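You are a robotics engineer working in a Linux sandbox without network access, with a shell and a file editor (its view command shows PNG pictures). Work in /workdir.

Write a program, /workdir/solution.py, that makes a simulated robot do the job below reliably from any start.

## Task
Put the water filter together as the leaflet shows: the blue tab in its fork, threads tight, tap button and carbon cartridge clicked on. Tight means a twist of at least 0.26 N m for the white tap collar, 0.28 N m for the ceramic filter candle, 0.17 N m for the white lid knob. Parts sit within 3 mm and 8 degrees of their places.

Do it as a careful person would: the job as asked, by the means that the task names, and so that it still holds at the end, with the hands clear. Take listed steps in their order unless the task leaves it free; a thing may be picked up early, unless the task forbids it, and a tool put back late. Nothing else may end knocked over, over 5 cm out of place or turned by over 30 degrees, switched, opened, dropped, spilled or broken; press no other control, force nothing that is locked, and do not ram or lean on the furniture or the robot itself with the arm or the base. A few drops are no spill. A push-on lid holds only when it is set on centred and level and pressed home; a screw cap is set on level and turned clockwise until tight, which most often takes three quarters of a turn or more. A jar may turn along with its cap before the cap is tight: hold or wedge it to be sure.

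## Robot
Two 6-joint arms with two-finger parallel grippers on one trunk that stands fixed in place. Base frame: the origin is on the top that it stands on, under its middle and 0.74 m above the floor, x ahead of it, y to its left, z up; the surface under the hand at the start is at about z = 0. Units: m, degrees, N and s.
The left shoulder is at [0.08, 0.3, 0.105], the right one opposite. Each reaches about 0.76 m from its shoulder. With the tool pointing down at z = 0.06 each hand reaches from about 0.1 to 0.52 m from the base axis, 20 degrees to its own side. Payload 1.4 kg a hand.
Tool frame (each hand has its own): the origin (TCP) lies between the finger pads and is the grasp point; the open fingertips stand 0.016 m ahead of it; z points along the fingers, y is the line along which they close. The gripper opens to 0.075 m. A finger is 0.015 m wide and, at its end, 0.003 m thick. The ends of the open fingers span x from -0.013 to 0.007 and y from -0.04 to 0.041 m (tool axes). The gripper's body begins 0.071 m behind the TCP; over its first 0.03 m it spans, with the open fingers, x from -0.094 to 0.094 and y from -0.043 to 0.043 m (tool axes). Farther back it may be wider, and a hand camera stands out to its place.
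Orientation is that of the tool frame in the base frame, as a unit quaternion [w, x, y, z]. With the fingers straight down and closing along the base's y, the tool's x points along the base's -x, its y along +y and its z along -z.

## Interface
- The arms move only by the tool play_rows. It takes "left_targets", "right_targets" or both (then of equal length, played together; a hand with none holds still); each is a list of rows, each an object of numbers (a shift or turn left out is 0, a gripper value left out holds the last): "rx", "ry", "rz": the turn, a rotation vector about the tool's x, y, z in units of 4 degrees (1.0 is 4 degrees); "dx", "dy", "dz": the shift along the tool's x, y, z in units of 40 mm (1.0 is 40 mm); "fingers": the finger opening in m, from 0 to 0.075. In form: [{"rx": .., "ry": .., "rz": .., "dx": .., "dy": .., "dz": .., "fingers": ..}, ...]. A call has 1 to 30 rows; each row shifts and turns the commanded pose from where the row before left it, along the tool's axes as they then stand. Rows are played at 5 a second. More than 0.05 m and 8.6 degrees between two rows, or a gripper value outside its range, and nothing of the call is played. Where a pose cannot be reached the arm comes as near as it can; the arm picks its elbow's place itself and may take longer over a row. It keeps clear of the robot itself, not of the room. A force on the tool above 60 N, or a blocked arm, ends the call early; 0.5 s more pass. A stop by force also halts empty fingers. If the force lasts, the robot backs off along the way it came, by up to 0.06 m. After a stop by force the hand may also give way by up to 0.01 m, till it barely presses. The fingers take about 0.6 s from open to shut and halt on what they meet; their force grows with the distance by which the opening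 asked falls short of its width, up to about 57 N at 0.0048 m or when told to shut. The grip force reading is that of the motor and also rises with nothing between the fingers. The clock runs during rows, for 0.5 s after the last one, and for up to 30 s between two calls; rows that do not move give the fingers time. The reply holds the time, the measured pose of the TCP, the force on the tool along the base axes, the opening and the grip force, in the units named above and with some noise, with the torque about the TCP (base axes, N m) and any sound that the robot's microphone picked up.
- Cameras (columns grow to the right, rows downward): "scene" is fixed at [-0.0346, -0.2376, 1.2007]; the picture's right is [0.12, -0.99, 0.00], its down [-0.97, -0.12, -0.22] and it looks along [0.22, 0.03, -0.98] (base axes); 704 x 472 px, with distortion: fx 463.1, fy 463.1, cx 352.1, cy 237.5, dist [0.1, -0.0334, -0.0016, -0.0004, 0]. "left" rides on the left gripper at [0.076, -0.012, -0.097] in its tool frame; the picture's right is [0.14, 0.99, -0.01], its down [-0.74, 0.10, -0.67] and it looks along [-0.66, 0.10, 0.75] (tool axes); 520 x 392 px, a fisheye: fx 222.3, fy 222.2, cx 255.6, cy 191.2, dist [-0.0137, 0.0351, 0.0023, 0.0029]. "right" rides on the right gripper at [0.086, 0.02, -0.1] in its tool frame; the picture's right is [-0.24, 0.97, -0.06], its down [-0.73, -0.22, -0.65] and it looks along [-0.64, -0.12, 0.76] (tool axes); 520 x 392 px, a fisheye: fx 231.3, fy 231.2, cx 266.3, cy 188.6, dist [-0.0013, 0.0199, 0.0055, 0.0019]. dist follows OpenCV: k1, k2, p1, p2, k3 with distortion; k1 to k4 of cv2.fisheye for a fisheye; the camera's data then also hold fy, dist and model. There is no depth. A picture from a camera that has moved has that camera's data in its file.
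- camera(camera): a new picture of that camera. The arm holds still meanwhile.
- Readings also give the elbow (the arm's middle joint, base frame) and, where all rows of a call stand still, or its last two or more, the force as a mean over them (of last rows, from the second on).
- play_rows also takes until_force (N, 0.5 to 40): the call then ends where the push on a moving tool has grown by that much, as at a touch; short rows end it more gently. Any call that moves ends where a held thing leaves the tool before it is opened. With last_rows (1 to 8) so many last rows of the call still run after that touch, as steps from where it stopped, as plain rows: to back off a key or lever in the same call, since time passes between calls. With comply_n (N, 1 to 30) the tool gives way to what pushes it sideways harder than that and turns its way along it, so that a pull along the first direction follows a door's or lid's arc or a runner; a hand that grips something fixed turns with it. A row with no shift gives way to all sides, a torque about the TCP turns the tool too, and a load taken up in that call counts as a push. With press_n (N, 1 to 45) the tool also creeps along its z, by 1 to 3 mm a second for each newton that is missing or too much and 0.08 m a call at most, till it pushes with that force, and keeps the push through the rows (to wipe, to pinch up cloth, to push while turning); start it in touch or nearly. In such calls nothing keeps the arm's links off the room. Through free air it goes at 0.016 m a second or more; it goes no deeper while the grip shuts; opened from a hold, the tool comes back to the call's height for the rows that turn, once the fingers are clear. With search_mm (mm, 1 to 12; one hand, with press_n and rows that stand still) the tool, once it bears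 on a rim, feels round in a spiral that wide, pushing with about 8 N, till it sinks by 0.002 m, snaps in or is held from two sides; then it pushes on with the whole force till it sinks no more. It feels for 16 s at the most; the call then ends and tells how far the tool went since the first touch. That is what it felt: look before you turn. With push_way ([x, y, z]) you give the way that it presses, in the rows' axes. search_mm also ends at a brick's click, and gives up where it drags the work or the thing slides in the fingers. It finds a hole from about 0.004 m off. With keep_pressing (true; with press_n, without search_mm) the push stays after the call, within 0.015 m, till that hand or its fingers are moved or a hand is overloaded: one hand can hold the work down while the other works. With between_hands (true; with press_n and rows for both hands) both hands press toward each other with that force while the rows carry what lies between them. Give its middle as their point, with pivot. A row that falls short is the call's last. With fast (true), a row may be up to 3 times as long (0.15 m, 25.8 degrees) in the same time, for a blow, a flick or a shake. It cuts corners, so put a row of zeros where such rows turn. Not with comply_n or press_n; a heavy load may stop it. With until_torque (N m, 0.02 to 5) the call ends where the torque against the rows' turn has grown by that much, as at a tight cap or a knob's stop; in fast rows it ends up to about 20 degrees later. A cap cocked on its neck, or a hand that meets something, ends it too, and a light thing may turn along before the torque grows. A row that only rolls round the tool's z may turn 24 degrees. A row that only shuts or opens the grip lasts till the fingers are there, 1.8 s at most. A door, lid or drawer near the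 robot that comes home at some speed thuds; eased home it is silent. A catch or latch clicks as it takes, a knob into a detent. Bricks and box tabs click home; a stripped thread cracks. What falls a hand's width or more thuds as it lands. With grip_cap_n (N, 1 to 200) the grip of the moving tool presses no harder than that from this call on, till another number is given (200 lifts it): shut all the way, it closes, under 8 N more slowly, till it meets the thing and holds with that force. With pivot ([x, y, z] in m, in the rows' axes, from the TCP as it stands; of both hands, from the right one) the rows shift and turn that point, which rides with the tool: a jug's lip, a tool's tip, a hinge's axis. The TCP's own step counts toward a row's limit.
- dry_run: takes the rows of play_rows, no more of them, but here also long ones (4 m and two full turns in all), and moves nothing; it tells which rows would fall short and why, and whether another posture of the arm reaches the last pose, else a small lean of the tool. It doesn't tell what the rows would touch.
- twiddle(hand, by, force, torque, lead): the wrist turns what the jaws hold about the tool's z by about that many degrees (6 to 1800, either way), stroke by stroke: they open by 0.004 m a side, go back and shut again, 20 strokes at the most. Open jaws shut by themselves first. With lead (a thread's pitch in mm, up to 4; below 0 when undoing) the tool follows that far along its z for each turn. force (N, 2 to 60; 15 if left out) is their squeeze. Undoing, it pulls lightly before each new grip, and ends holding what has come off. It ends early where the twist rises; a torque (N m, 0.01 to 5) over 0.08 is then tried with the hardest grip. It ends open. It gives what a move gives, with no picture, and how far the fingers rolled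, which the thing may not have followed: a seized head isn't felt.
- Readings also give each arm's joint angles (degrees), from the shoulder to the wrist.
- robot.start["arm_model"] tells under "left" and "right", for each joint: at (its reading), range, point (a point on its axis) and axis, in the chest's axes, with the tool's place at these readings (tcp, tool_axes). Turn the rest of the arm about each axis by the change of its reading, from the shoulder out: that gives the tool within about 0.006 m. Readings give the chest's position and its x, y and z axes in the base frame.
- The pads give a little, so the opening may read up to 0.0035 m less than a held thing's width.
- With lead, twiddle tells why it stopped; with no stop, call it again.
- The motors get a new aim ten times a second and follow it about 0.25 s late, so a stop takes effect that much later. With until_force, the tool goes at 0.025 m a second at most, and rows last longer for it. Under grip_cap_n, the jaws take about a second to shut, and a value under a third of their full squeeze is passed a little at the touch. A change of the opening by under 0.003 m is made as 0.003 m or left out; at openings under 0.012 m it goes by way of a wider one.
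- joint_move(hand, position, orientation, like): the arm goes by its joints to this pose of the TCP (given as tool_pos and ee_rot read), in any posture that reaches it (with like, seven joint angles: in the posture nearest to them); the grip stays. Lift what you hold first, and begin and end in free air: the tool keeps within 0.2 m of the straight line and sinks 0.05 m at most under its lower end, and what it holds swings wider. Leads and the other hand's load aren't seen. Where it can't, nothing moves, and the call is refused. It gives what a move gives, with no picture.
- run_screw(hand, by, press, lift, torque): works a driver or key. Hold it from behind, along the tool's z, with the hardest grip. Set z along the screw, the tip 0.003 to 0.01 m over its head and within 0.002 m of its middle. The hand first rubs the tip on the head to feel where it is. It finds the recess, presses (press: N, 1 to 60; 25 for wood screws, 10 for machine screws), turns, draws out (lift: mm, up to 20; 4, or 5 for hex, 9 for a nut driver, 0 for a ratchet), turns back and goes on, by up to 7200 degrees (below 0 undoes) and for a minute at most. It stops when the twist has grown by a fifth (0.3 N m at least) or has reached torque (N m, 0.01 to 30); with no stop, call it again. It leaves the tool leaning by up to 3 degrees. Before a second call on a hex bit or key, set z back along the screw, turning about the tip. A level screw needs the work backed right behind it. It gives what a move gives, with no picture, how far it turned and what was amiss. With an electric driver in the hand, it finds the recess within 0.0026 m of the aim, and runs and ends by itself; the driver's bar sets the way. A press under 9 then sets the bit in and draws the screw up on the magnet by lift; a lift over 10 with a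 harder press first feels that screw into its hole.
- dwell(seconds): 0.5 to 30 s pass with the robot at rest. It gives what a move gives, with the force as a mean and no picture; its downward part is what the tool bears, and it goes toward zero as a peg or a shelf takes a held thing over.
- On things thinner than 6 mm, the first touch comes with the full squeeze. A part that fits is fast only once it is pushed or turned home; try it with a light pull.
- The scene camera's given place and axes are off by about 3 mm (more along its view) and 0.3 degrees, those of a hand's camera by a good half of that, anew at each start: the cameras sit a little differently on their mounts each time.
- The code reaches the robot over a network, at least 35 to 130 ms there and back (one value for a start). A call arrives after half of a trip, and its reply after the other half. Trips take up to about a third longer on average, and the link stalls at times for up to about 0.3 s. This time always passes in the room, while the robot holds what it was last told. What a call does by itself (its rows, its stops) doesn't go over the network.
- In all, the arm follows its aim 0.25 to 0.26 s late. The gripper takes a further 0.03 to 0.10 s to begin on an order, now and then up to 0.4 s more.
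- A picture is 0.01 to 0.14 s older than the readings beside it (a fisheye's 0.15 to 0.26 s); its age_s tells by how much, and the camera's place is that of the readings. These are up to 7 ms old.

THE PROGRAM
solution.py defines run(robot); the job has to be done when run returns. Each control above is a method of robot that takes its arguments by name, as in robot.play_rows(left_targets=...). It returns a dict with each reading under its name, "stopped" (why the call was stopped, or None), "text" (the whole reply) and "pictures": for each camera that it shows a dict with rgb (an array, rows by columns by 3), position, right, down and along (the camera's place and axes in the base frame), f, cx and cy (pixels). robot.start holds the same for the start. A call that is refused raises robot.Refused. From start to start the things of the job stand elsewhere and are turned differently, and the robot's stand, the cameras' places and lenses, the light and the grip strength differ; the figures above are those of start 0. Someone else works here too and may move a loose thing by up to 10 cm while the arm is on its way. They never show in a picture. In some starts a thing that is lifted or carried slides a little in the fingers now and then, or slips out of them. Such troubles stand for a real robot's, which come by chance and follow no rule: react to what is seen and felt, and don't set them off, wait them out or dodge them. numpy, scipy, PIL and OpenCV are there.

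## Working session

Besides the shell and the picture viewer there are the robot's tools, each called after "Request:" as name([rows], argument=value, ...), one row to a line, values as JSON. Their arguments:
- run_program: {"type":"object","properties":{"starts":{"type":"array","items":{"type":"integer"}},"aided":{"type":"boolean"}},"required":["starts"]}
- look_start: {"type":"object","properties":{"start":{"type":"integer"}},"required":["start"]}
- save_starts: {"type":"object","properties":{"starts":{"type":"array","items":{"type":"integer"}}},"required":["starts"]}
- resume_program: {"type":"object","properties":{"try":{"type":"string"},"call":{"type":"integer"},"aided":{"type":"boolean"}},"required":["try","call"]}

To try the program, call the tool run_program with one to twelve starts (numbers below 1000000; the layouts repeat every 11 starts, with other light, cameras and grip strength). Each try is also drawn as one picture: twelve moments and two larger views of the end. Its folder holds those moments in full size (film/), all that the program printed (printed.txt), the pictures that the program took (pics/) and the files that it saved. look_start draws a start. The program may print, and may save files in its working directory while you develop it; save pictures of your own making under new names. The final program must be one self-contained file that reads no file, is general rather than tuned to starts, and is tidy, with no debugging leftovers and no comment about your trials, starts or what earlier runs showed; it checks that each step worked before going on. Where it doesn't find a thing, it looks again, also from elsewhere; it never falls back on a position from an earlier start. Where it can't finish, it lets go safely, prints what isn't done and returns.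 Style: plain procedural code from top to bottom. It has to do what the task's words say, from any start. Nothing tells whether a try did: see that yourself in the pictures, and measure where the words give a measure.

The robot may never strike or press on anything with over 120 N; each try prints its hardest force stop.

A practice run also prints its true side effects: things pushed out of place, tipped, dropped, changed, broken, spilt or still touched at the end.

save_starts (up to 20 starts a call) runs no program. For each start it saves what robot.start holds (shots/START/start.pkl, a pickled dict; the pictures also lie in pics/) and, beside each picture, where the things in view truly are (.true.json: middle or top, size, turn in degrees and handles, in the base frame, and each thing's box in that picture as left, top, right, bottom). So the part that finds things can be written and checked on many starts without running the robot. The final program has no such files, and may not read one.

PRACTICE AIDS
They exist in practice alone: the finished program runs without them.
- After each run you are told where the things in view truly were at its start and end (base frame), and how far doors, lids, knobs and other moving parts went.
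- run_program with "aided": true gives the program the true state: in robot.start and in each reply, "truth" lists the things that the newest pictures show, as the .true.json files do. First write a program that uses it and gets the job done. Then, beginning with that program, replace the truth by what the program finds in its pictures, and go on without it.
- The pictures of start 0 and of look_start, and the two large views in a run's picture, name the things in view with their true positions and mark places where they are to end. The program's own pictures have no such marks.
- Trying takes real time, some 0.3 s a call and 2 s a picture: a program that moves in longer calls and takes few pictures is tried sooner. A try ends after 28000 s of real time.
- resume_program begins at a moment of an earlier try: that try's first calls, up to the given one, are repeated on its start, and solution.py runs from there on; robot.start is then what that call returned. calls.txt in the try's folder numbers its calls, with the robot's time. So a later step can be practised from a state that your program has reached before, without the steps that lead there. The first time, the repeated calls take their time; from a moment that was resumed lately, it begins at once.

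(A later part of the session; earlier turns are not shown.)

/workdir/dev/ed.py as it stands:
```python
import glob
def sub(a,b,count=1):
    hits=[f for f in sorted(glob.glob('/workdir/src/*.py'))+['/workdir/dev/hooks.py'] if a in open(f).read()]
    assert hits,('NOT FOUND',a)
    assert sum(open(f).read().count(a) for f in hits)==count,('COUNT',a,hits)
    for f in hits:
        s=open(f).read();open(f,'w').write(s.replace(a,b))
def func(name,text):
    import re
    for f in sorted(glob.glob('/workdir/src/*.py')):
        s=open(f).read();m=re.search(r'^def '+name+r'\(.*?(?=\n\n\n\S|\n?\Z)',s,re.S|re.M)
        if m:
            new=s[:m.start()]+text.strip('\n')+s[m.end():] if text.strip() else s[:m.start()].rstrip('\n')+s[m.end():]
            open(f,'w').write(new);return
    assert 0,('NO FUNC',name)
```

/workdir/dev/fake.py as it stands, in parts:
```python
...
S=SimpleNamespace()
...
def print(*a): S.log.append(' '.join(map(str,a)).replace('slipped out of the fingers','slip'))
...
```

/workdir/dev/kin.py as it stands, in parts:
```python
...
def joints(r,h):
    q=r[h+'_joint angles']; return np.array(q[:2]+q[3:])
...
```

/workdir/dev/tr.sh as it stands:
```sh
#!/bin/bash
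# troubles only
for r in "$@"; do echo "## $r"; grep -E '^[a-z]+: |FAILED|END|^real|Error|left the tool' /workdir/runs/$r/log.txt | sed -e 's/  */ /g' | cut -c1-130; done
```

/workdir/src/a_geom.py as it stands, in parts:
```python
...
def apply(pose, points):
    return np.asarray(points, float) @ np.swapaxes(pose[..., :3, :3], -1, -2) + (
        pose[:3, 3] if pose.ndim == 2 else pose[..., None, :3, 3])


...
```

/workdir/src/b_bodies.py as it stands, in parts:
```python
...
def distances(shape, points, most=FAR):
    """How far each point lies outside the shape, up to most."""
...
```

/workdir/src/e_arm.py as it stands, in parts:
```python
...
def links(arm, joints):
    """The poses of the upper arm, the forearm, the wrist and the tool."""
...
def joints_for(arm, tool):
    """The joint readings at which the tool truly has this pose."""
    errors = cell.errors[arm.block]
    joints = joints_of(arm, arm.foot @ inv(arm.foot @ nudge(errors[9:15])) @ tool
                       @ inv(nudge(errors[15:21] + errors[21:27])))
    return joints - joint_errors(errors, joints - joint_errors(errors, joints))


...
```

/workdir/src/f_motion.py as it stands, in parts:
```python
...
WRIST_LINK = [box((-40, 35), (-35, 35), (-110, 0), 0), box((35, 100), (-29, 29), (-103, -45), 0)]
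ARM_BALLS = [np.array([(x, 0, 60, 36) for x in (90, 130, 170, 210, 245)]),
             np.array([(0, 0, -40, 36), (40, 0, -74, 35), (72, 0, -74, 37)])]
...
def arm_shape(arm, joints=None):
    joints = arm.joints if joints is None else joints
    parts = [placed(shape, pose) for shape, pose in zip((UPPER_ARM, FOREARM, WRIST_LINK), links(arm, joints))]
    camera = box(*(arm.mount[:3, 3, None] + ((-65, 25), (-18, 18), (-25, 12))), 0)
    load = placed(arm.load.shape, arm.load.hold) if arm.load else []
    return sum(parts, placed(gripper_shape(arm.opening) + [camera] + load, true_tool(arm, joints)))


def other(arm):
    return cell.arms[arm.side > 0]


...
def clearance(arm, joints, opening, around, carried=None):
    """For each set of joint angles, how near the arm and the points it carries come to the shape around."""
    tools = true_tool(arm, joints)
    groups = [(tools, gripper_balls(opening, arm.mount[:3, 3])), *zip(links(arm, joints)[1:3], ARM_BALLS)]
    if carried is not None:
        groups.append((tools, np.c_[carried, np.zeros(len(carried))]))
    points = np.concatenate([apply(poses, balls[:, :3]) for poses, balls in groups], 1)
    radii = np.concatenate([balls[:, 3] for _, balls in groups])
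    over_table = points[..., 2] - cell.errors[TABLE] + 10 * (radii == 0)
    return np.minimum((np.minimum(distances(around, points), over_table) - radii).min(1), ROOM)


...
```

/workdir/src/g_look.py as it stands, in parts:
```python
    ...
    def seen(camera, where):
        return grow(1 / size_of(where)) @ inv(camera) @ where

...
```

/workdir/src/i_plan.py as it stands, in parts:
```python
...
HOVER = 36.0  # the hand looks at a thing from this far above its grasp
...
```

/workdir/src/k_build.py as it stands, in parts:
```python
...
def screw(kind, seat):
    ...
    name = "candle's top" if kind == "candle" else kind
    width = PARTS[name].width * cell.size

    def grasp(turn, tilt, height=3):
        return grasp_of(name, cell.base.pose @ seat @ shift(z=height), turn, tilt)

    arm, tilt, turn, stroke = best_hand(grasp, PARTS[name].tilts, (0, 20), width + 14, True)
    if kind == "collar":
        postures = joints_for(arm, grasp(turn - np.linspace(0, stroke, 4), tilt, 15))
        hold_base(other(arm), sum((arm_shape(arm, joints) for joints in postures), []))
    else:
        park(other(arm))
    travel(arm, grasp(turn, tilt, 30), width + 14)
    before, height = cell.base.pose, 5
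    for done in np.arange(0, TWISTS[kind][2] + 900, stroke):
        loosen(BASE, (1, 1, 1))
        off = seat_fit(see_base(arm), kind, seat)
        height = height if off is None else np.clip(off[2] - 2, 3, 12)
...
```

```bash
cd /workdir && cat src/j_hands.py src/z_run.py src/e_arm.py; cat exp/full.py dev/mk.sh
```

```text
# ---------------------------------------------------------------- picking up and setting down

STIFFNESS = np.radians([350, 350, 350, 15, 15, 12]) * 1000  # of the joints, in N mm a degree


def push_way(arm, way=-UP):
    """This direction of the room in the axes of the arm's rows."""
    here, there = links(arm, joints_for(arm, np.array([shift(*way * step) @ true_tool(arm) for step in (0, 10)])))[3]
    step = (inv(here) @ there)[:3, 3]
    return (step / norm(step)).tolist()


def press(arm, force, rows):
    """Goes down till the hand pushes with this light force. Gives how far it sank."""
    before = true_tool(arm)[2, 3]
    play(arm, [row()] * rows, press_n=force, push_way=push_way(arm))
    return before - true_tool(arm)[2, 3]


def strain(arm, joints, point, force):
    """By how much the soft joints give at these readings, when the hand pushes on the point with this force."""
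    held = apply(inv(true_tool(arm, joints)), point)
    return np.degrees(force @ slopes_of(lambda q: apply(true_tool(arm, q), held), joints)) / STIFFNESS


def bear(arm, point, force, turns, way=-UP, **options):
    """Pushes squarely on the point while the hand swings round it through these turns; the push stays on.
    The joints are sent on by as much as they give. Tells whether a torque ended the swing."""
    joints = joints_for(arm, shift(*point) @ spin("z", np.array(turns, float)) @ shift(*-point) @ true_tool(arm))
    strained = np.clip([q + strain(arm, q, point, force * way / norm(way)) for q in joints], LOW, HIGH)
    stopped = play(arm, rows_through(arm, strained), press_n=force - 2.5, push_way=push_way(arm, way), **options)
    arm.strain = 0.0 if stopped else strained[-1] - joints[-1]
    return stopped


def lower(arm, goal, force=4):
    """Lets the hand down gently to the goal's height, or till it rests. Gives how far above the goal it ends."""
    for _ in range(6):
        left = true_tool(arm)[2, 3] - goal[2, 3]
        rows = int(np.clip(left / 2 + 3, 4, 30))
        sunk = press(arm, force, rows)
        if left - sunk < 0.5 or sunk < 0.2 * rows:
            break
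    return true_tool(arm)[2, 3] - goal[2, 3]


def grip(arm, kind, slanting=False):
    set_fingers(arm, 0, 4, grip_cap_n=PARTS[kind].squeeze)
    if not (-19 if PARTS[kind].flat else -7) < arm.opening - PARTS[kind].width * cell.size < (22 if slanting else 4):
        raise Trouble(f"the fingers missed the {kind}: they stand {arm.opening:.0f} mm apart")


def go_above(thing, plan):
    """Takes the hand above its grasp, by eye. Tells whether the plan still holds there."""
    arm, planned = plan.arm, thing.pose

    def above(height):
        return shift(z=height) @ grasp_of(thing.kind, thing.pose, plan.pick, plan.tilt, plan.way)

    park(other(arm))
    travel(arm, above(HOVER), open_width(thing.kind, plan.way))
    watch(thing, 8)
    for count in range(4):
        view, cell.last_seen = snap(arm), place_of(thing.kind, thing.pose)
        found = locate(view, thing)
        rival = not count and thing.kind in LEANS and examine(view, thing, place_of(thing.kind, thing.pose), 5 if found else 15)
        if rival and rival.score > max(GOOD - 0.05, found.score + 0.08 if found else 0):  # it rests another way
            thing.pose = rival.pose
            return False
        if not found or within_filter(thing.kind, thing.pose):
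            cell.things.remove(thing)
            cell.mistaken.append(thing)
            raise Lost(f"the {thing.kind} is not where it was seen")
        off = offset_of(inv(planned) @ thing.pose)
        margin = joint_margin(joints_for(arm, np.array([above(0), above(HOVER)]))).min()
        if norm(off[:3]) > (16 if plan.merit > 20 else 6) or norm(off[3:]) > 8 or margin < 0:
            return False
        if norm(true_tool(arm)[:2, 3] - above(0)[:2, 3]) < 4:
            break
        move(arm, above(HOVER * 0.8))
    return not barred(arm, above(0))


def take(thing, plan):
    """Goes down on the thing from above it, grips it and lifts it. For a flat thing, the fingers feel for the table."""
    arm, spec = plan.arm, PARTS[thing.kind]
    aim = grasp = grasp_of(thing.kind, thing.pose, plan.pick, plan.tilt, plan.way)
    if spec.flat and thing is not cell.loose:
        move(arm, shift(z=4) @ grasp, 8.0)
        aim = shift(z=lower(arm, shift(z=-6) @ grasp, 3) - 6) @ grasp
        if norm((true_tool(arm) - aim)[:3, 3]) > 1.2:
            hop(arm, aim)
    else:
        move(arm, grasp, 8.0)
        settle(arm, grasp @ shift(z=2 * spec.flat), 0.8)
    off = offset_of(inv(true_tool(arm)) @ aim)
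    thing.hold = nudge(off * (1, 0, 1, 0, 1, 0)) @ inv(grasp) @ thing.pose @ spin("z", plan.pick)
    thing.grasped = thing.hold = thing.hold @ spin("z", -plan.pick * (thing.kind == "deck"))
    grip(arm, thing.kind, plan.way % 180)
    arm.load = thing
    rise(arm, HOVER)
    if not holds(arm):
        raise Lost(f"the {thing.kind} did not come along")


def holds(arm):
    """Whether the hand still has its load. A thin wall is not felt between the fingers, so it has to show."""
    spec = arm.load and PARTS[arm.load.kind]
    if spec and not (check_hold(snap(arm)) if spec.aside else arm.opening > 0.3 * spec.width):
        lose(arm.load)
    return bool(arm.load)


def let_go(arm, height=HOVER):
    set_fingers(arm, arm.opening + 13, 3)
    arm.load = None
    rise(arm, height)


def set_down(arm, pose, turn):
    """Sets the load down on the table at this pose, with the hand at this turn round it."""
    thing = arm.load
    for _ in range(2):
        goal = pose @ spin("z", turn * (thing.kind != "deck")) @ inv(thing.hold)
        travel(arm, shift(z=25) @ goal)
        before = thing.hold
        check_hold(snap(arm))
        if norm(offset_of(inv(before) @ thing.hold)) < 4:
            break
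    if lower(arm, shift(z=-16) @ goal) < 1:
        cell.bare &= norm((MAP - pose[:3, 3])[..., :2]) > 80
        raise Trouble(f"there is no table under the {thing.kind}")
    thing.pose, thing.stopovers = pose, thing.stopovers + 1
    let_go(arm)
    view = snap(arm)
    if lies(pose) and (found := examine(view, thing, place_of(thing.kind, pose), 10)) and found.score > LEAST:
        thing.pose = found.pose
    watch(thing, 3)
    locate(view, thing)


def drag(thing):
    """Drags a part out of a corner, if the fingertips get there."""
    cell.last_seen, cell.mistaken = place_of(thing.kind, thing.pose), cell.mistaken + [thing]
    if not (plan := best_drag(thing)):
        return
    arm, hand, way = plan
    park(other(arm))
    travel(arm, shift(*place_of(thing.kind, thing.pose) + 20 * UP) @ hand, 0)
    watch(thing, 5)
    if locate(snap(arm), thing):
        start = shift(*place_of(thing.kind, thing.pose)) @ hand
        settle(arm, shift(z=12) @ start, 1)
        lower(arm, shift(z=-6) @ start, 2)
        path = joints_for(arm, line(true_tool(arm), shift(*way) @ true_tool(arm), 3.0))
        play(arm, rows_through(arm, path), press_n=2, push_way=push_way(arm))
        rise(arm, HOVER)


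def fetch(kind, goal):
    """Picks up a part of this kind so that it can be put at the goal, by way of a stopover if need be."""
    for _ in range(12):
        if not any(thing.kind == kind for thing in cell.things):
            raise Lost(f"no {kind} is to be seen")
        thing, plan, stopover = next_carry(kind, goal)
        if not plan:
            drag(thing)
            raise Lost(f"the {lose(thing)} lay where no hand could grip it")
        if stopover is None and not plan.arm.calibrated:
            calibrate(plan.arm)
        if go_above(thing, plan):
            take(thing, plan)
            if stopover is None:
                return plan
            set_down(plan.arm, stopover, plan.put)
    raise Trouble(f"the {kind} cannot be picked up")


# ---------------------------------------------------------------- the job

ATTEMPTS = 8
STEPS = [(kind, stud) for kind in PARTS if kind in MARKS for stud in range(MARKS[kind][0])]


def begin(robot):
    set_up(robot)
    cell.clutter = [box((-100, 900), (-1200, 1200), (-10, 130)), box((600, 900), (-1200, 1200), (0, 400))]
    for arm in cell.arms:
        rise(arm, 50)
    survey()
    if not cell.base:
        raise Trouble("the filter's base is not to be seen")
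    cell.table_top = table_top()
    cell.studs = sorted(STUDS, key=lambda stud: -sum(norm(apply(cell.base.pose, (*stud, 0)) - arm.foot[:3, 3]) for arm in cell.arms))


def put_aside(arm):
    """Sets the load down on the bare table."""
    thing = arm.load
    turns = np.zeros(1) if lies(thing.pose) or thing.kind == "deck" else TURNS
    for pose in free_places(thing):
        merit = merits(arm, pose @ spin("z", turns) @ inv(thing.hold), (0, HOVER), arm.opening + 13, obstacles())
        if merit.max() > 8:
            return set_down(arm, pose, turns[merit.argmax()])
    raise Trouble(f"there is no room to set the {thing.kind} down")


def lift_hands():
    """Opens the hands that hold nothing, and lifts both clear."""
    for arm in cell.arms:
        if not holds(arm):
            set_fingers(arm, arm.opening + 13, 3)
        rise(arm, min(130 if arm.load else 60, max(340 - true_tool(arm)[2, 3], 30)))


def find_again(kinds):
    """Looks over the table, and searches for a part of each of these kinds if one is missing."""
    scene = survey()
    for kind in kinds:
        if cell.base and missing(kind):
            search(kind, scene)
            cell.mistaken, cell.toppled = [], cell.toppled - {kind}


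def recover(kind):
    """After a mishap: lifts the hands clear, finds what has gone astray and sets down what a hand still holds."""
    lift_hands()
    find_again([kind] * (not cell.loose))
    for arm in cell.arms:
        if arm.load:
            put_aside(arm)


def do_step(kind, stud):
    """Fits one part, with some more tries if anything goes wrong."""
    seat = seat_of(kind, stud)
    for attempt in range(ATTEMPTS):
        try:
            if attempt:
                recover(kind)
            if not cell.base:
                raise Lost("the filter's base is not to be seen")
            if cell.loose and inspect(kind, seat) is None:
                find_again([kind])
                cell.loose = cell.loose if missing(kind) else None
            show_on_filter(cell.loose and kind, seat)
            return fasten(kind, seat, None if cell.loose else place(kind, seat))
        except Trouble as trouble:
            print(f"{kind}: {trouble}")
    raise Trouble(f"the {kind} could not be fitted")


def finish():
    """Sets down what a hand still holds and takes both hands away."""
    lift_hands()
    for arm in cell.arms:
        if arm.load:
            put_aside(arm)
        park(arm)


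def run(robot):
    try:
        begin(robot)
        for kind, stud in STEPS:
            do_step(kind, stud)
        print("The filter is put together.")
    except Trouble as trouble:
        print(f"Stopped: {trouble}. Not done:", ", ".join(kind for kind, _ in STEPS[len(cell.fitted):]))
    try:
        finish()
    except Trouble as trouble:
        print(f"The hands stay where they are: {trouble}")


# ---------------------------------------------------------------- the arms and their errors
# The readings come from the motors, so the hands truly stand off them. A Kalman filter learns that
# from every fit of a thing. Its state, cell.errors, holds a block for each arm and some for the things.

DOWN = np.diag([-1.0, 1.0, -1.0, 1.0])
WRIST = shift(-44, 0, -166.3)
LOW = np.array([-148.0, -88, 28, -88, 2, -118])  # the elbow is kept short of stretched
HIGH = np.array([173.0, 118, 175, 88, 178, 118])
PLAY_DOUBT = [0.6, 0.6, 0.6, 0.2, 0.2, 0.2]
ARM_DOUBT = ([1, 1.5, 1.5, 2.5, 2, 2]  # joint zeros
             + [0.5, 0.5, 0.7]  # sag of the three pitch joints
             + [12, 12, 8, 0.7, 1.5, 0.3]  # the arm's foot
             + [1.5, 1.5, 1.5, 0.4, 0.4, 0.4]  # the tool on the wrist
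             + PLAY_DOUBT)  # play, anew in each picture
# x, y and turn of the loose thing in view and of the filter's base; how a thing's size and lean seem in one picture
THING, BASE, LOOKS = (slice(2 * len(ARM_DOUBT) + k, 2 * len(ARM_DOUBT) + k + 3) for k in (0, 3, 6))
TABLE, SIZE = LOOKS.stop, LOOKS.stop + 1  # the table's height, and all things' size in percent


def links(arm, joints):
    """The poses of the upper arm, the forearm, the wrist and the tool."""
    q = np.moveaxis(joints, -1, 0)
    upper = arm.foot @ spin("z", -arm.side * q[0]) @ shift(20, 0, 105) @ spin("y", q[1])
    fore = upper @ shift(z=264) @ spin("y", q[2] - 90)
    wrist = fore @ shift(245, 0, 60) @ spin("y", q[3] - 90)
    hand = wrist @ shift(z=-74) @ spin("x", arm.side * (q[4] - 90)) @ spin("z", arm.side * q[5])
    return upper, fore, wrist, hand @ DOWN @ inv(WRIST)


def joints_of(arm, tool):
    """The joint angles that give this tool pose, or each of a stack; a stretched elbow where it is too far."""
    wrist = inv(arm.foot) @ tool @ WRIST @ DOWN
    heading = bearing(wrist[..., :3, 3])
    wrist = spin("z", -heading) @ wrist
    swing = np.degrees(np.arcsin(np.clip(-wrist[..., 1, 2], -1, 1)))
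    pitch = np.arctan2(wrist[..., 0, 2], wrist[..., 2, 2])
    roll = bearing((spin("x", -swing) @ spin("y", -np.degrees(pitch)) @ wrist)[..., :3, 0])
    out, up = wrist[..., 0, 3] - 20 + 74 * np.sin(pitch), wrist[..., 2, 3] - 105 + 74 * np.cos(pitch)
    fore = np.hypot(245, 60)
    cosine = (out ** 2 + up ** 2 - 264 ** 2 - fore ** 2) / (2 * 264 * fore)
    bend = np.arccos(np.clip(cosine, -1, 1))
    shoulder = np.degrees(np.arctan2(out, up) - np.arctan2(fore * np.sin(bend), 264 + fore * np.cos(bend)))
    elbow = np.degrees(bend + np.arctan2(60, 245))
    return np.stack([-arm.side * heading, shoulder, elbow, np.degrees(pitch) + 180 - shoulder - elbow,
                     90 + arm.side * swing, arm.side * roll], -1)


def joint_margin(joints):
    return np.minimum(joints - LOW, HIGH - joints).min(-1)


def joint_errors(errors, joints):
    sag = np.zeros(joints.shape)
    sag[..., 1:4] = errors[6:9] * np.sin(np.radians(np.cumsum(joints[..., 1:4], -1)))
    return errors[:6] + sag


def true_tool(arm, joints=None, errors=None):
    """Where the tool truly is at these joint readings (the present ones if none are given)."""
    joints = arm.joints if joints is None else joints
    errors = (cell.errors if errors is None else errors)[arm.block]
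    tool = links(arm, joints + joint_errors(errors, joints))[3]
    return arm.foot @ nudge(errors[9:15]) @ inv(arm.foot) @ tool @ nudge(errors[15:21] + errors[21:27])


def joints_for(arm, tool):
    """The joint readings at which the tool truly has this pose."""
    errors = cell.errors[arm.block]
    joints = joints_of(arm, arm.foot @ inv(arm.foot @ nudge(errors[9:15])) @ tool
                       @ inv(nudge(errors[15:21] + errors[21:27])))
    return joints - joint_errors(errors, joints - joint_errors(errors, joints))


def forget(part, doubts):
    """Starts this part of the filter's state anew, at zero."""
    cell.errors[part] = cell.doubt[part, :] = cell.doubt[:, part] = 0
    cell.doubt[part, part] = np.diag(np.square(doubts))


def loosen(part, doubts):
    cell.doubt[part, part] += np.diag(np.square(doubts))


def note(reply):
    """Takes over the readings of a reply."""
    cell.reply = reply
    cell.heard += str(reply.get("heard", ""))
    for arm in cell.arms:
        arm.read = shift(*np.array(reply[arm.name + "_tool_pos"]) * 1000)
        arm.read[:3, :3] = Rotation.from_quat(np.roll(reply[arm.name + "_ee_rot"], -1)).as_matrix()
        arm.joints = joints_of(arm, arm.read)
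        arm.opening = reply[arm.name + "_opening"] * 1000
        arm.force = np.array(reply.get(arm.name + "_mean force", reply[arm.name + "_contact_force"]))
        arm.torque = np.array(reply[arm.name + "_wrist_torque"])


def set_up(robot):
    """The arms, their cameras' true places on the hands, and the filter."""
    count = len(ARM_DOUBT)
    cell.robot, cell.heard, cell.count, cell.built, cell.covered = robot, "", 0, SHAPES["base"], 0
    cell.things, cell.mistaken, cell.fitted = [], [], []
    cell.toppled = set()  # the kinds of which a part may not rest as it did; the scene camera cannot make those out
    cell.base = cell.watched = cell.size = cell.loose = None  # loose: a part that rests on the filter, not yet checked
    cell.first_view, cell.last_seen = None, np.zeros(3)
    cell.arms = [SimpleNamespace(name=name, side=side, foot=shift(60, 300 * side), load=None, calibrated=False,
                                 strain=0.0, shunned=[], block=slice(i * count, (i + 1) * count))
                 for i, (name, side) in enumerate((("left", 1), ("right", -1)))]
    cell.errors = np.zeros(SIZE + 1)
    cell.doubt = np.diag(np.square(ARM_DOUBT * 2 + [0] * 9 + [5, 2.0]))
    note(robot.start)
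    for arm in cell.arms:
        view = prepare(robot.start["pictures"][arm.name])
        fingers = match(view, finger_edges(arm.opening), arm.read, np.eye(6, 3) * 1.5)
        arm.bracket = inv(arm.read) @ view.pose
        arm.mount = inv(fingers.pose) @ view.pose if fingers.score > 0.5 else arm.bracket
        slopes = slopes_of(lambda errors: true_tool(arm, errors=errors)[:3, 3], cell.errors)
        gain = cell.doubt @ slopes.T @ inv(slopes @ cell.doubt @ slopes.T + 4.0 ** 2 * np.eye(3))
        cell.doubt -= gain @ slopes @ cell.doubt
def experiment(robot):
    import traceback
    begin(robot);failed=[]
    for i,(kind,stud) in enumerate(STEPS):
        if kind in('collar','button') and 'spindle' in failed or kind=='button' and 'collar' in failed or kind=='carbon' and 'mineral' in failed: continue
        try: steps(i,i+1)
        except Exception as e:
            failed.append(kind);P('FAILED',kind,repr(e))
            if not isinstance(e,Trouble): traceback.print_exc(file=sys.stdout)
            if kind in WIDE or len(failed)>3: break
            if any(a.load for a in cell.arms): recover(kind)
            else:
                for a in cell.arms: set_fingers(a,60);rise(a,50)
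            cell.loose=None;show_on_filter()
    P('END failed',failed)
    for arm in cell.arms: park(arm)
ATTEMPTS=4;DEV.more=False
#!/bin/bash
cd /workdir && cat src/*.py dev/hooks.py "$1" > solution.py && python3 -m py_compile solution.py && echo built
```

```bash
cd /workdir && cat > /tmp/x1.py <<'EOF'
_check=check
def check(arm,Q,ops):
    _check(arm,Q,ops)
    if S.step=='collar':
        for n,P,b in zip(('fore','wrist'),links(arm,Q)[1:3],ARM_BALLS):
            p=apply(P,b[:,:3])
            for i,body in enumerate(arm_shape(other(arm))):
                d=(distances([body],p)-b[:,3]).min(0)
                if d.min()<0 and (n,i) not in S.seen: S.seen.add((n,i));builtins.print(n,i,len(arm_shape(other(arm))),d.round(),arm.name,Q[-1].round(),other(arm).joints.round())
S.seen=set()
STEPS=STEPS[:3]
EOF
python3 dev/fake.py "[2,7]" "exec(open('/tmp/x1.py').read())"; cat src/b_bodies.py | sed -n 1,60p; grep -n "def gripper_balls" -A25 src/d_shapes.py
```

```text
wrist 8 11 [ 24.  17. -17.] left [ 66.  24.  75.  80. 118.  84.] [ 33.  30.  70.  58.  77. -26.]
fore 10 11 [ 7. -0. 18. 24. 24.] right [ 33.  30.  70.  58.  77. -26.] [ 66.  22.  75.  78. 117.  76.]
2 L28 ok 5s  | collar:travel/screw:wrist:other=-13 collar:screw/fasten:wrist:other=-13 collar:bear/twist:wrist:other=-13 collar:set_fingers/let_go:wrist:other=-8 collar:rise/let_go:wrist:other=-8 collar:set_fingers/lift_hands:wrist:other=-8 collar:rise/lift_hands:wrist:other=-8
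wrist 7 11 [24. 13. -7.] left [ 62.  35.  46.  85. 125.  60.] [ 24.  39.  48.  71.  82. -18.]
7 L36 ok 7s  | collar:travel/screw:wrist:other=-27 collar:screw/fasten:wrist:other=-27 collar:bear/twist:wrist:other=-20 collar:set_fingers/let_go:wrist:other=-16 collar:rise/let_go:wrist:other=-16 collar:set_fingers/lift_hands:wrist:other=-16 collar:rise/lift_hands:wrist:other=-16 collar:set_fingers/lift_hands:fore:other=-3 collar:rise/lift_hands:fore:other=-3 collar:travel/park:wrist:other=-1


# ---------------------------------------------------------------- shapes: lists of bodies

FAR = 60.0  # distances to a shape are known up to this
PITCH = 2.0  # of the table's map
MAP = np.stack(np.meshgrid(np.arange(-80, 800, PITCH), np.arange(-860, 920, PITCH), 0.0, indexing="ij"), -1)[:, :, 0]
COARSE_MAP = cv2.resize(MAP, None, fx=0.1, fy=0.1, interpolation=cv2.INTER_AREA)


def circle(radius, height, count):
    angles = np.arange(count) * 2 * np.pi / count
    return np.stack([radius * np.cos(angles), radius * np.sin(angles), np.full(count, float(height))], 1)


def lathe(profile, x=0.0, y=0.0, clear=False):
    """A body of revolution. profile: its corners, clockwise from the top; each a radius, a height, and the
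    weight of that edge where it shows as a crease and not as a contour."""
    corners = np.array(profile, float)
    (radius, top), bottom = corners[:, :2].max(0), corners[:, 1].min()
    grid = np.zeros((int((top - bottom + 2 * FAR) * 5) + 2, int((radius + FAR) * 5) + 2), np.uint8)
    cv2.fillPoly(grid, [np.round((corners[:, :2] + (0, FAR - bottom)) * 5).astype(np.int32)], 1)
    outside, within = (cv2.distanceTransform(mask, cv2.DIST_L2, 5) for mask in (1 - grid, grid))
    return {"corners": corners, "grid": (outside - np.maximum(within - 1, 0)) / 5, "pose": shift(x, y), "clear": clear,
            "low": np.array([-radius, -radius, bottom]), "high": np.array([radius, radius, top]),
            "points": np.concatenate([circle(r, z, 20) for r, z, _ in corners])}


def post(x, y, radius, top, bottom=0.0):
    return lathe([(0, top, 0), (radius, top, 1), (radius, bottom, 1), (0, bottom, 0)], x, y)


def hull(corners, weight=1.0):
    """A convex body with these corners; its sharp edges count with this weight."""
    corners = np.array(corners, float)
    body = ConvexHull(corners)
    lines = [corners[np.delete(face, k)] for i, face in enumerate(body.simplices)
             for k, j in enumerate(body.neighbors[i])
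             if j > i and weight and body.equations[i, :3] @ body.equations[j, :3] < 0.9]
    return {"planes": np.unique(body.equations.round(5), axis=0), "lines": lines, "weight": weight, "points": corners,
            "pose": np.eye(4), "clear": False, "low": corners.min(0), "high": corners.max(0)}


def box(xs, ys, zs, weight=1.0):
    return hull([(x, y, z) for x in xs for y in ys for z in zs], weight)


def heap(area, height, slope=0.0):
    """A body of this height that covers an area of the table's map, and leans away from the robot by this slope."""
    pose = np.eye(4)
    pose[0, 2] = slope
    return {"map": cv2.distanceTransform(np.uint8(~area), cv2.DIST_L2, 5).clip(0, 999) * PITCH, "pose": pose, "clear": True,
            "low": MAP[0, 0] - 20 * UP, "high": MAP[-1, -1] + height * UP}


def placed(shape, pose):
    return [dict(body, pose=pose @ body["pose"]) for body in shape]


def distances(shape, points, most=FAR):
71:def gripper_balls(opening, camera):
72-    """Balls (x, y, z, radius) that outline the hand."""
73-    balls = []
74-    for z in (15, 10, 4, -3, -11, -20, -29, -39, -50, -62):
75-        back, thick = np.interp(z, (-50, -39, 0, 15), (-94, -53, -18, -5)), np.interp(z, (-50, -12, 15), (25, 7, 3))
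76-        for x in np.linspace(back, 7, int((7 - back) / (6 - z / 7)) + 2):
77-            balls += [(x, side * (opening / 2 + y), z, 0) for side in (1, -1) for y in (0, thick)[x not in (back, 7):]]
78-    balls += [(x, y, -80, 19) for x in (-79, -54, -29, -4) for y in (-35, -12, 12, 35)]
79-    balls += [(-44, 0, z, 33) for z in (-115, -140, -165)]
80-    return np.array(balls + [(x, camera[1], -105, 10) for x in (15, 35, 55)] + [(*camera + (7, 0, -8), 24)])
81-
82-
83-def finger_edges(opening):
84-    points, ways = [], []
85-    for side in (1, -1):
86-        ridge = (FINGER_RIDGE + (0, opening / 2, 0)) * (1, side, 1)
87-        for a, b in zip(ridge, ridge[1:]):
88-            count = int(norm(b - a) / 3 + 0.6)
89-            points += [a + (b - a) * (k + 0.5) / count for k in range(count)]
90-            ways += [(b - a) / norm(b - a)] * count
91-    return np.array(points), np.array(ways), np.ones(len(points))
```

```bash
cd /workdir && cat > /tmp/e.py <<'EOF'
exec(open('/workdir/dev/ed.py').read())
sub('''ARM_BALLS = [np.array([(x, 0, 60, 36) for x in (90, 130, 170, 210, 245)]),''','''ARM_BALLS = [np.array([(0, 0, z, 38) for z in (150, 190, 230, 264)]),
             np.array([(x, 0, min(x, 60), 36) for x in (45, 90, 130, 170, 210, 245)]),''')
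sub('*zip(links(arm, joints)[1:3], ARM_BALLS)]','*zip(links(arm, joints), ARM_BALLS)]')
sub('''        postures = joints_for(arm, grasp(turn - np.linspace(0, stroke, 4), tilt, 15))
''','''        postures = joints_for(arm, np.concatenate([grasp(turn - np.linspace(0, stroke, 4), tilt, lift) for lift in (3, HOVER)]))
''')
EOF
python3 /tmp/e.py && sed -i "s/for n,P,b in zip(('fore','wrist'),links(arm,Q)\[1:3\],ARM_BALLS)/for n,P,b in zip(('upper','fore','wrist'),links(arm,Q),ARM_BALLS)/; /G\['upper'\]=/d" dev/fake.py && grep -n ARM_BALLS src/*.py dev/*.py; python3 dev/fake.py "range(11)" "exec(open('/tmp/x1.py').read())"
```

```text
src/f_motion.py:10:ARM_BALLS = [np.array([(0, 0, z, 38) for z in (150, 190, 230, 264)]),
src/f_motion.py:51:    groups = [(tools, gripper_balls(opening, arm.mount[:3, 3])), *zip(links(arm, joints), ARM_BALLS)]
dev/fake.py:21:    for n,P,b in zip(('upper','fore','wrist'),links(arm,Q),ARM_BALLS): G[n]=(apply(P,b[:,:3]),b[:,3]-4)
0 L54 ok 9s  | 
1 L45 ok 10s  | 
wrist 8 11 [ 24. -11. -14. -15. -15.   4.] left [ 66.  24.  75.  80. 118.  84.] [ 28.  19.  92.  33.  60. -34.]
2 L28 ok 5s  | 
3 L53 ok 5s  | 
4 L35 ok 11s  | 
wrist 7 11 [24. 24. 24. 24.  7. -9.] left [ 83.  23. 111.  72. 122. -46.] [-53. -16.  93.  64.  93.   4.]
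5 L18 ok 20s collar: the collar slip; fell [302. 325.] 180 | 
6 L38 ok 4s  | 
7 L36 ok 7s  | collar:travel/screw:wrist:other=-3 collar:screw/fasten:wrist:other=-3 collar:bear/twist:wrist:other=-3
8 L30 ok 5s  | 
9 L44 ok 4s  | 
10 L59 ok 5s moved collar[360. 418.] | 
```

```bash
cd /workdir && dev/mk.sh exp/full.py && (nohup nice -n 19 python3 dev/fake.py "range(12,70)" > /tmp/fake1.txt 2>&1 &)
```

```text
built
```

Request:
run_program(starts=[37,39,33,47], aided=true)

```text
start 37: the program ran to its end; ended at 1741 s after 886 calls; force stops 0; side effects: none; picture: runs/072_start37/film.png
truly, at the start (base frame, m): filter base middle [0.347, 0.131, 0.055], turned -91.0 degrees; red tap seal middle [0.23, 0.504, -0.004], turned 157.0 degrees; tap spindle middle [0.261, 0.635, 0.023], turned -12.0 degrees; mineral stone cartridge middle [0.386, 0.461, 0.013], turned 180.0 degrees; candle deck middle [0.445, -0.06, 0.015], turned -18.0 degrees; black rubber washer middle [0.121, -0.127, -0.004], turned -165.0 degrees; blue mesh sleeve middle [0.159, 0.54, 0.027], turned 58.0 degrees; black rubber washer middle [0.188, 0.046, -0.004], turned 137.0 degrees; blue mesh sleeve middle [0.239, -0.233, 0.027], turned -94.0 degrees; black rubber washer middle [0.352, -0.317, -0.004], turned -153.0 degrees; blue mesh sleeve middle [0.628, -0.153, 0.027], turned -40.0 degrees; clear upper tank middle [0.484, 0.375, 0.049], turned -87.0 degrees; blue filter lid middle [0.441, 0.624, 0.016], turned -83.0 degrees; white tap collar middle [0.361, 0.4, 0.003], turned 71.0 degrees; blue tap button middle [0.232, 0.315, 0.002], turned 1.0 degrees; black carbon cartridge middle [0.343, 0.344, 0.008], turned 21.0 degrees
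truly, at the end (base frame, m): filter base middle [0.346, 0.131, 0.055], turned -93.0 degrees; candle deck middle [0.37, 0.126, 0.124], turned -93.0 degrees; blue mesh sleeve middle [0.374, 0.18, 0.154], turned -46.0 degrees; blue mesh sleeve middle [0.333, 0.119, 0.154], turned 8.0 degrees; clear upper tank middle [0.372, 0.137, 0.17], turned -134.0 degrees; blue filter lid middle [0.373, 0.137, 0.241], turned -153.0 degrees; white tap collar middle [0.252, 0.143, 0.079], turned 122.0 degrees; blue tap button middle [0.252, 0.143, 0.103], turned -102.0 degrees; ceramic filter candle middle [0.374, 0.181, 0.171], turned -71.0 degrees; white lid knob middle [0.373, 0.137, 0.267], turned 161.0 degrees; white switch module middle [0.19, -0.449, 0.011], turned -47.0 degrees; white switch module middle [0.321, -0.463, 0.011], turned -61.0 degrees; spindle block middle [0.254, 0.384, 0.003], turned -78.0 degrees; white switch module middle [0.361, -0.41, 0.011], turned -62.0 degrees; red switch module middle [0.417, -0.487, 0.011], turned -99.0 degrees; white switch module middle [0.288, -0.329, 0.011], turned -37.0 degrees

start 39: the program ran to its end; ended at 1751 s after 887 calls; force stops 0; side effects: none; picture: runs/072_start39/film.png
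truly, at the start (base frame, m): filter base middle [0.341, -0.016, 0.061], turned -78.0 degrees; red tap seal middle [0.172, -0.004, 0.001], turned -61.0 degrees; tap spindle middle [0.271, 0.136, 0.028], turned -157.0 degrees; mineral stone cartridge middle [0.338, 0.214, 0.018], turned -98.0 degrees; candle deck middle [0.508, 0.499, 0.021], turned -87.0 degrees; black rubber washer middle [0.202, 0.152, 0.001], turned -155.0 degrees; blue mesh sleeve middle [0.308, 0.333, 0.032], turned -130.0 degrees; black rubber washer middle [0.263, -0.179, 0.001], turned 176.0 degrees; blue mesh sleeve middle [0.369, -0.424, 0.032], turned 19.0 degrees; black rubber washer middle [0.207, -0.149, 0.001], turned -65.0 degrees; blue mesh sleeve middle [0.205, -0.398, 0.032], turned 137.0 degrees; clear upper tank middle [0.486, 0.231, 0.055], turned 175.0 degrees; blue filter lid middle [0.454, -0.236, 0.022], turned -30.0 degrees; white tap collar middle [0.354, 0.283, 0.009], turned -110.0 degrees; blue tap button middle [0.152, 0.076, 0.008], turned -144.0 degrees; black carbon cartridge middle [0.146, 0.404, 0.013], turned -171.0 degrees
truly, at the end (base frame, m): filter base middle [0.36, -0.009, 0.061], turned -102.0 degrees; candle deck middle [0.384, -0.018, 0.13], turned -103.0 degrees; blue mesh sleeve middle [0.397, 0.036, 0.161], turned -173.0 degrees; blue mesh sleeve middle [0.419, -0.036, 0.161], turned 117.0 degrees; blue mesh sleeve middle [0.345, -0.019, 0.161], turned -104.0 degrees; clear upper tank middle [0.387, -0.006, 0.177], turned 152.0 degrees; blue filter lid middle [0.388, -0.005, 0.249], turned -2.0 degrees; white tap collar middle [0.268, 0.018, 0.085], turned -112.0 degrees; blue tap button middle [0.268, 0.018, 0.109], turned 163.0 degrees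; ceramic filter candle middle [0.396, 0.036, 0.178], turned -17.0 degrees; ceramic filter candle middle [0.345, -0.019, 0.178], turned -28.0 degrees; ceramic filter candle middle [0.419, -0.036, 0.178], turned 58.0 degrees; white lid knob middle [0.142, 0.293, 0.013], turned -165.0 degrees; spindle block middle [0.257, 0.254, 0.009], turned -122.0 degrees
Trouble('the right arm does not reach there')

start 33: the simulator could not run this start; take another

start 47: the program ran to its end; ended at 2320 s after 1193 calls; force stops 0; side effects: none; picture: runs/072_start47/film.png
truly, at the start (base frame, m): filter base middle [0.414, -0.049, 0.06], turned -75.0 degrees; red tap seal middle [0.135, -0.32, 0.001], turned -10.0 degrees; tap spindle middle [0.463, -0.379, 0.028], turned 150.0 degrees; mineral stone cartridge middle [0.149, 0.201, 0.018], turned -159.0 degrees; candle deck middle [0.583, 0.403, 0.02], turned -77.0 degrees; black rubber washer middle [0.337, 0.147, 0.001], turned 64.0 degrees; blue mesh sleeve middle [0.384, 0.47, 0.032], turned 106.0 degrees; blue mesh sleeve middle [0.331, 0.42, 0.032], turned 93.0 degrees; black rubber washer middle [0.308, -0.311, 0.001], turned 119.0 degrees; blue mesh sleeve middle [0.092, -0.127, 0.032], turned -43.0 degrees; clear upper tank middle [0.473, 0.207, 0.054], turned -116.0 degrees; blue filter lid middle [0.447, -0.239, 0.021], turned 84.0 degrees; white tap collar middle [0.253, 0.299, 0.008], turned -9.0 degrees; blue tap button middle [0.156, 0.35, 0.007], turned -50.0 degrees; black carbon cartridge middle [0.391, 0.362, 0.013], turned -98.0 degrees; ceramic filter candle middle [0.332, -0.173, 0.017], turned -96.0 degrees
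truly, at the end (base frame, m): filter base middle [0.414, -0.049, 0.06], turned -76.0 degrees; candle deck middle [0.439, -0.047, 0.128], turned -76.0 degrees; blue mesh sleeve middle [0.406, -0.066, 0.159], turned 44.0 degrees; blue mesh sleeve middle [0.426, 0.006, 0.159], turned 23.0 degrees; clear upper tank middle [0.437, -0.035, 0.174], turned -135.0 degrees; blue filter lid middle [0.437, -0.034, 0.246], turned 101.0 degrees; white tap collar middle [0.321, -0.066, 0.083], turned 17.0 degrees; blue tap button middle [0.321, -0.066, 0.107], turned -105.0 degrees; white lid knob middle [0.437, -0.034, 0.271], turned 113.0 degrees; white switch module middle [0.268, -0.509, 0.016], turned -57.0 degrees; white switch module middle [0.153, -0.512, 0.016], turned -64.0 degrees; white switch module middle [0.254, -0.617, 0.016], turned -68.0 degrees; amber pilot light middle [0.337, -0.494, 0.015], turned -79.0 degrees; white switch module middle [0.145, -0.635, 0.016], turned -84.0 degrees; red switch module middle [0.317, -0.651, 0.016], turned -63.0 degrees; green fuse cap middle [0.374, -0.545, 0.013], turned 103.0 degrees
```

```bash
cd /workdir; ls runs | tail -5; dev/tr.sh 072_start37 072_start39 072_start47 072_start33; cat /tmp/fake1.txt | cut -c1-420
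```

```text
071_start27
071_start28
072_start37
072_start39
072_start47
## 072_start37
[885|1736] END failed []
real 3897 cpu 327 {'play_rows': [343, 1043, 981], 'camera': [221, 135, 0], 'dry_run': [20, 13, 0], 'play_rows+press': [160, 1686, 
## 072_start39
seal: the fingers missed the seal: they stand 0 mm apart
knob: the right arm was stopped on its way
knob: the right arm was stopped on its way
knob: the right arm was stopped on its way
knob: the right arm does not reach there
[881|1743] FAILED knob Trouble('the knob could not be fitted')
[886|1749] END failed ['knob']
real 2807 cpu 357 {'play_rows': [380, 852, 1113], 'camera': [219, 132, 0], 'dry_run': [24, 16, 0], 'play_rows+press': [129, 795, 2
## 072_start47
seal: the right arm was stopped on its way
seal: the seal is not where it was seen
[397|726] >> stopped in row 5 (left hand): the held thing left the tool; the commanded pose is now the measured one
mineral: the mineral slipped out of the fingers
washer: the washer did not sit well
[635|1132] >> stopped in row 3 (right hand): the held thing left the tool; the commanded pose is now the measured one
candle: the candle slipped out of the fingers
[738|1342] >> stopped in row 7 (right hand): the held thing left the tool; the commanded pose is now the measured one
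candle: the candle slipped out of the fingers
[1192|2315] END failed []
real 4830 cpu 452 {'play_rows': [487, 1411, 1411], 'camera': [293, 167, 0], 'dry_run': [27, 19, 0], 'play_rows+press': [192, 1920,
## 072_start33
12 L45 ok 35s mineral: the mineral slip; fell [295.  57.] 0; washer: the washer slip; fell [ 238. -220.] 0; moved candle[314. 229.] | 
13 L28 ok 87s carbon: the carbon slip; fell [371. 124.] 90; fell [349. 148.] 90 | 
14 L53 ok 91s washer: the washer slip; fell [299.  24.] 0; moved candle[415. 103.] | 
15 L35 ok 102s moved washer[ 300. -228.]; tank: the tank slip; fell [443. 251.] 0; fell [456. 227.] 0; lid: the lid slip; fell [508. 193.] 0 | washer:lower/peck/put_in/place:hand:base=-1 sleeve:rise/take/fetch:load:feet=-7
16 L18 ok 42s  | washer:lower/peck/put_in/place:hand:base=-1
17 L38 ok 58s mineral: the mineral slip; fell [440. 138.] 0; fell [424. 101.] 90; washer: the washer slip; fell [53. 77.] 0 | washer:lower/peck/put_in/place:hand:base=-1
18 L36 ok 61s moved spindle[ 456. -346.]; washer: the washer slip; fell [ 339. -343.] 0; candle: the candle slip; fell [ 282. -192.] 0 | collar:travel/screw/fasten:wrist:other=-4 collar:screw/fasten:wrist:other=-4 collar:bear/twist/screw:wrist:other=-4 washer:lower/peck/put_in/place:hand:base=-2
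19 L30 ok 43s moved carbon[401. 383.] | washer:lower/peck/put_in/place:hand:base=-2
20 L44 ok 28s washer: the washer slip; fell [366. -46.] 0 | washer:lower/peck/put_in/place:hand:base=-2
21 L59 ok 42s moved seal[277. 487.]; candle: the candle slip; fell [431. -13.] 90 | washer:lower/peck/put_in/place:hand:base=-1
22 L54 ok 42s washer: the washer slip; fell [125. -41.] 0; moved sleeve[167.  97.] | washer:lower/peck/put_in/place:hand:base=-2 sleeve:travel/set_down/fetch:load:own arm=-6
23 L45 ok 35s  | 
24 L28 ok 49s candle: the candle slip; fell [375. 121.] 90 | washer:lower/peck/put_in/place:hand:base=-4
25 L53 ok 27s moved seal[491. 269.] | 
26 L35 ok 40s spindle: the spindle slip; fell [183.  28.] 0.0 | washer:lower/peck/put_in/place:hand:base=-2 sleeve:rise/take/fetch:load:feet=-7
27 L18 ok 33s moved seal[81. 57.] | 
28 L38 ok 32s washer: the washer slip; fell [249.  99.] 0; candle: the candle slip; fell [522. 119.] 0; sleeve: the right arm does not reach there | washer:lower/peck/put_in/place:hand:base=-1
29 L36 ok 70s button: the button slip; fell [123. -23.] 90; moved sleeve[  76. -102.] | collar:travel/screw/fasten:wrist:other=-3 collar:screw/fasten:wrist:other=-3 collar:bear/twist/screw:wrist:other=-3 washer:lower/peck/put_in/place:hand:base=-1
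30 L30 FAILED 49s candle: the candle slip; fell [289. -16.] 0; candle: no free way for the right arm | washer:lower/peck/put_in/place:hand:base=-1
31 L44 ok 40s moved button[ 314. -139.]; washer: the washer slip; fell [ 406. -463.] 0; candle: the candle slip; fell [ 500. -279.] 0 | 
32 L59 ok 31s spindle: the spindle slip; fell [295. 534.] 82.6; moved spindle[331. 467.] | 
33 L54 ok 48s moved seal[232. 644.]; tank: the tank slip; fell [437. 511.] 0 | washer:lower/peck/put_in/place:hand:base=-2
34 L45 ok 59s moved collar[191. -40.]; carbon: the carbon slip; fell [401. 252.] 90; washer: the washer slip; fell [ 292. -446.] 0 | washer:lower/peck/put_in/place:hand:base=-1
35 L28 FAILED 13s deck: the deck slip; fell [171.  27.] 0; deck: no free way for the right arm; deck: there is no room to set the deck down | 
36 L53 ok 61s moved candle[185. -61.]; candle: the candle slip; fell [280.  71.] 90 | 
37 L35 ok 43s candle: no free way for the left arm; sleeve: the sleeve slip; fell [442. -51.] 0; moved lid[693. 421.] | sleeve:rise/take/fetch:load:feet=-6
38 L18 ok 49s spindle: the spindle slip; fell [524. 230.] 82.6; moved collar[298. 285.] | 
39 L38 ok 30s  | washer:lower/peck/put_in/place:hand:base=-1
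40 L36 ok 80s candle: the candle slip; fell [ 244. -280.] 90; sleeve: the sleeve slip; fell [527. 103.] 90 | collar:travel/screw/fasten:wrist:other=-4 collar:screw/fasten:wrist:other=-4 collar:bear/twist/screw:wrist:other=-4 washer:lower/peck/put_in/place:hand:base=-2
41 L30 ok 40s deck: the deck slip; fell [ 451. -140.] 0; candle: the candle slip; fell [234. -15.] 90 | washer:lower/peck/put_in/place:hand:base=-1
42 L44 ok 26s moved candle[ 301. -382.] | washer:lower/peck/put_in/place:hand:base=-1
43 L59 ok 29s seal: the seal slip; fell [267. 119.] 0; drag[267. 119.] l0 True; seal: the seal lay where no hand could grip it; moved candle[299. -70.] | 
44 L54 ok 43s tank: the tank slip; fell [462. 380.] 0 | sleeve:travel/set_down/fetch:load:own arm=-2
45 L45 ok 39s collar: the collar slip; fell [156. 184.] 0; washer: the washer slip; fell [178. 113.] 0; moved candle[ 244. -332.] | 
46 L28 ok 38s moved carbon[151. 375.]; washer: the washer slip; fell [ 331. -163.] 0 | 
47 L53 ok 37s moved candle[465. 264.]; drag[465. 264.] l90 True; candle: the candle lay where no hand could grip it; sleeve: the sleeve slip; fell [138. 461.] 0 | washer:lower/peck/put_in/place:hand:base=-1
48 L35 ok 33s moved button[280. 178.]; candle: the candle slip; fell [370. -57.] 0; fell [334. 167.] 0; candle: no free way for the right arm; sleeve: the sleeve slip; fell [ 266. -300.] 0 | washer:lower/peck/put_in/place:hand:base=-1 sleeve:rise/take/fetch:load:feet=-9
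49 L18 ok 24s moved washer[224. 435.]; lid: the lid slip; fell [639. 467.] 0 | washer:lower/peck/put_in/place:hand:base=-1
50 L38 ok 27s moved mineral[215. 185.]; candle: the candle slip; fell [186.  -5.] 0 | washer:lower/peck/put_in/place:hand:base=-2
51 L36 ok 47s moved collar[294. 275.]; button: the button slip; fell [197. 344.] 0; sleeve: the sleeve slip; fell [330. 413.] 0; lid: the lid slip; fell [ 441. -247.] 0 | collar:travel/screw/fasten:wrist:other=-4 collar:screw/fasten:wrist:other=-3 collar:bear/twist/screw:wrist:other=-3
52 L30 ok 39s button: the button slip; fell [339. 186.] 90; fell [193.  -9.] 90; sleeve: the sleeve slip; fell [325. 481.] 90 | washer:lower/peck/put_in/place:hand:base=-1
53 L44 ok 30s collar: the collar slip; fell [218. -24.] 90; deck: the deck slip; fell [ 519. -393.] 0; moved sleeve[192. -76.] | washer:lower/peck/put_in/place:hand:base=-1
54 L59 ok 21s moved sleeve[205. 507.] | washer:lower/peck/put_in/place:hand:base=-1
55 L54 ok 45s candle: the candle slip; fell [386. -69.] 90; moved sleeve[146. 507.] | 
56 L45 ok 35s spindle: the spindle slip; fell [251. -44.] 0.0; button: the button slip; fell [242. -97.] 180; button: no free way for the right arm; moved button[142. -39.] | washer:lower/peck/put_in/place:hand:base=-1
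57 L28 ok 37s washer: the washer slip; fell [ 293. -183.] 0; moved sleeve[264. 371.] | washer:lower/peck/put_in/place:hand:base=-1
58 L53 ok 32s moved washer[ 109. -132.] | washer:lower/peck/put_in/place:hand:base=-2
59 L35 ok 33s seal: the seal slip; fell [ 289. -115.] 0; moved collar[115. 432.]; mineral: the mineral slip; fell [504.  73.] 0 | washer:lower/peck/put_in/place:hand:base=-1 sleeve:rise/take/fetch:load:feet=-6
60 L18 ok 39s moved washer[311. 487.] | 
61 L38 ok 32s mineral: the mineral slip; fell [133. 218.] 0; candle: the candle slip; fell [204.   0.] 0; moved candle[529. 166.] | washer:lower/peck/put_in/place:hand:base=-1
62 L36 ok 51s button: the button slip; fell [309. 302.] 180; moved washer[ 232. -307.] | collar:travel/screw/fasten:wrist:other=-4 collar:screw/fasten:wrist:other=-4 collar:bear/twist/screw:wrist:other=-4
63 L30 ok 31s mineral: the mineral slip; fell [342. 251.] 0; moved carbon[330. 319.] | washer:lower/peck/put_in/place:hand:base=-2
64 L44 ok 31s candle: the candle slip; fell [ 416. -468.] 90; moved sleeve[ 129. -578.] | washer:lower/peck/put_in/place:hand:base=-1
65 L59 ok 27s seal: the seal slip; fell [341. 300.] 0; candle: the candle slip; fell [367. -59.] 90; fell [ 357. -151.] 0 | washer:lower/peck/put_in/place:hand:base=-2
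66 L54 ok 45s collar: the collar slip; fell [310. 379.] 0; mineral: the mineral slip; fell [304. 637.] 0; moved tank[432. 512.] | 
67 L45 ok 30s seal: the seal slip; fell [ 379. -395.] 0; candle: the candle slip; fell [352. 180.] 90 | washer:lower/peck/put_in/place:hand:base=-1
68 L28 ok 49s collar: the collar slip; fell [363. 277.] 0; candle: the candle slip; fell [469.  84.] 0; moved sleeve[231. 404.] | washer:lower/peck/put_in/place:hand:base=-1
69 L53 ok 39s candle: the candle slip; fell [364.  -5.] 90; fell [428. 164.] 0; moved tank[378. 472.] | washer:lower/peck/put_in/place:hand:base=-1grep: /workdir/runs/072_start33/log.txt: No such file or directory
```

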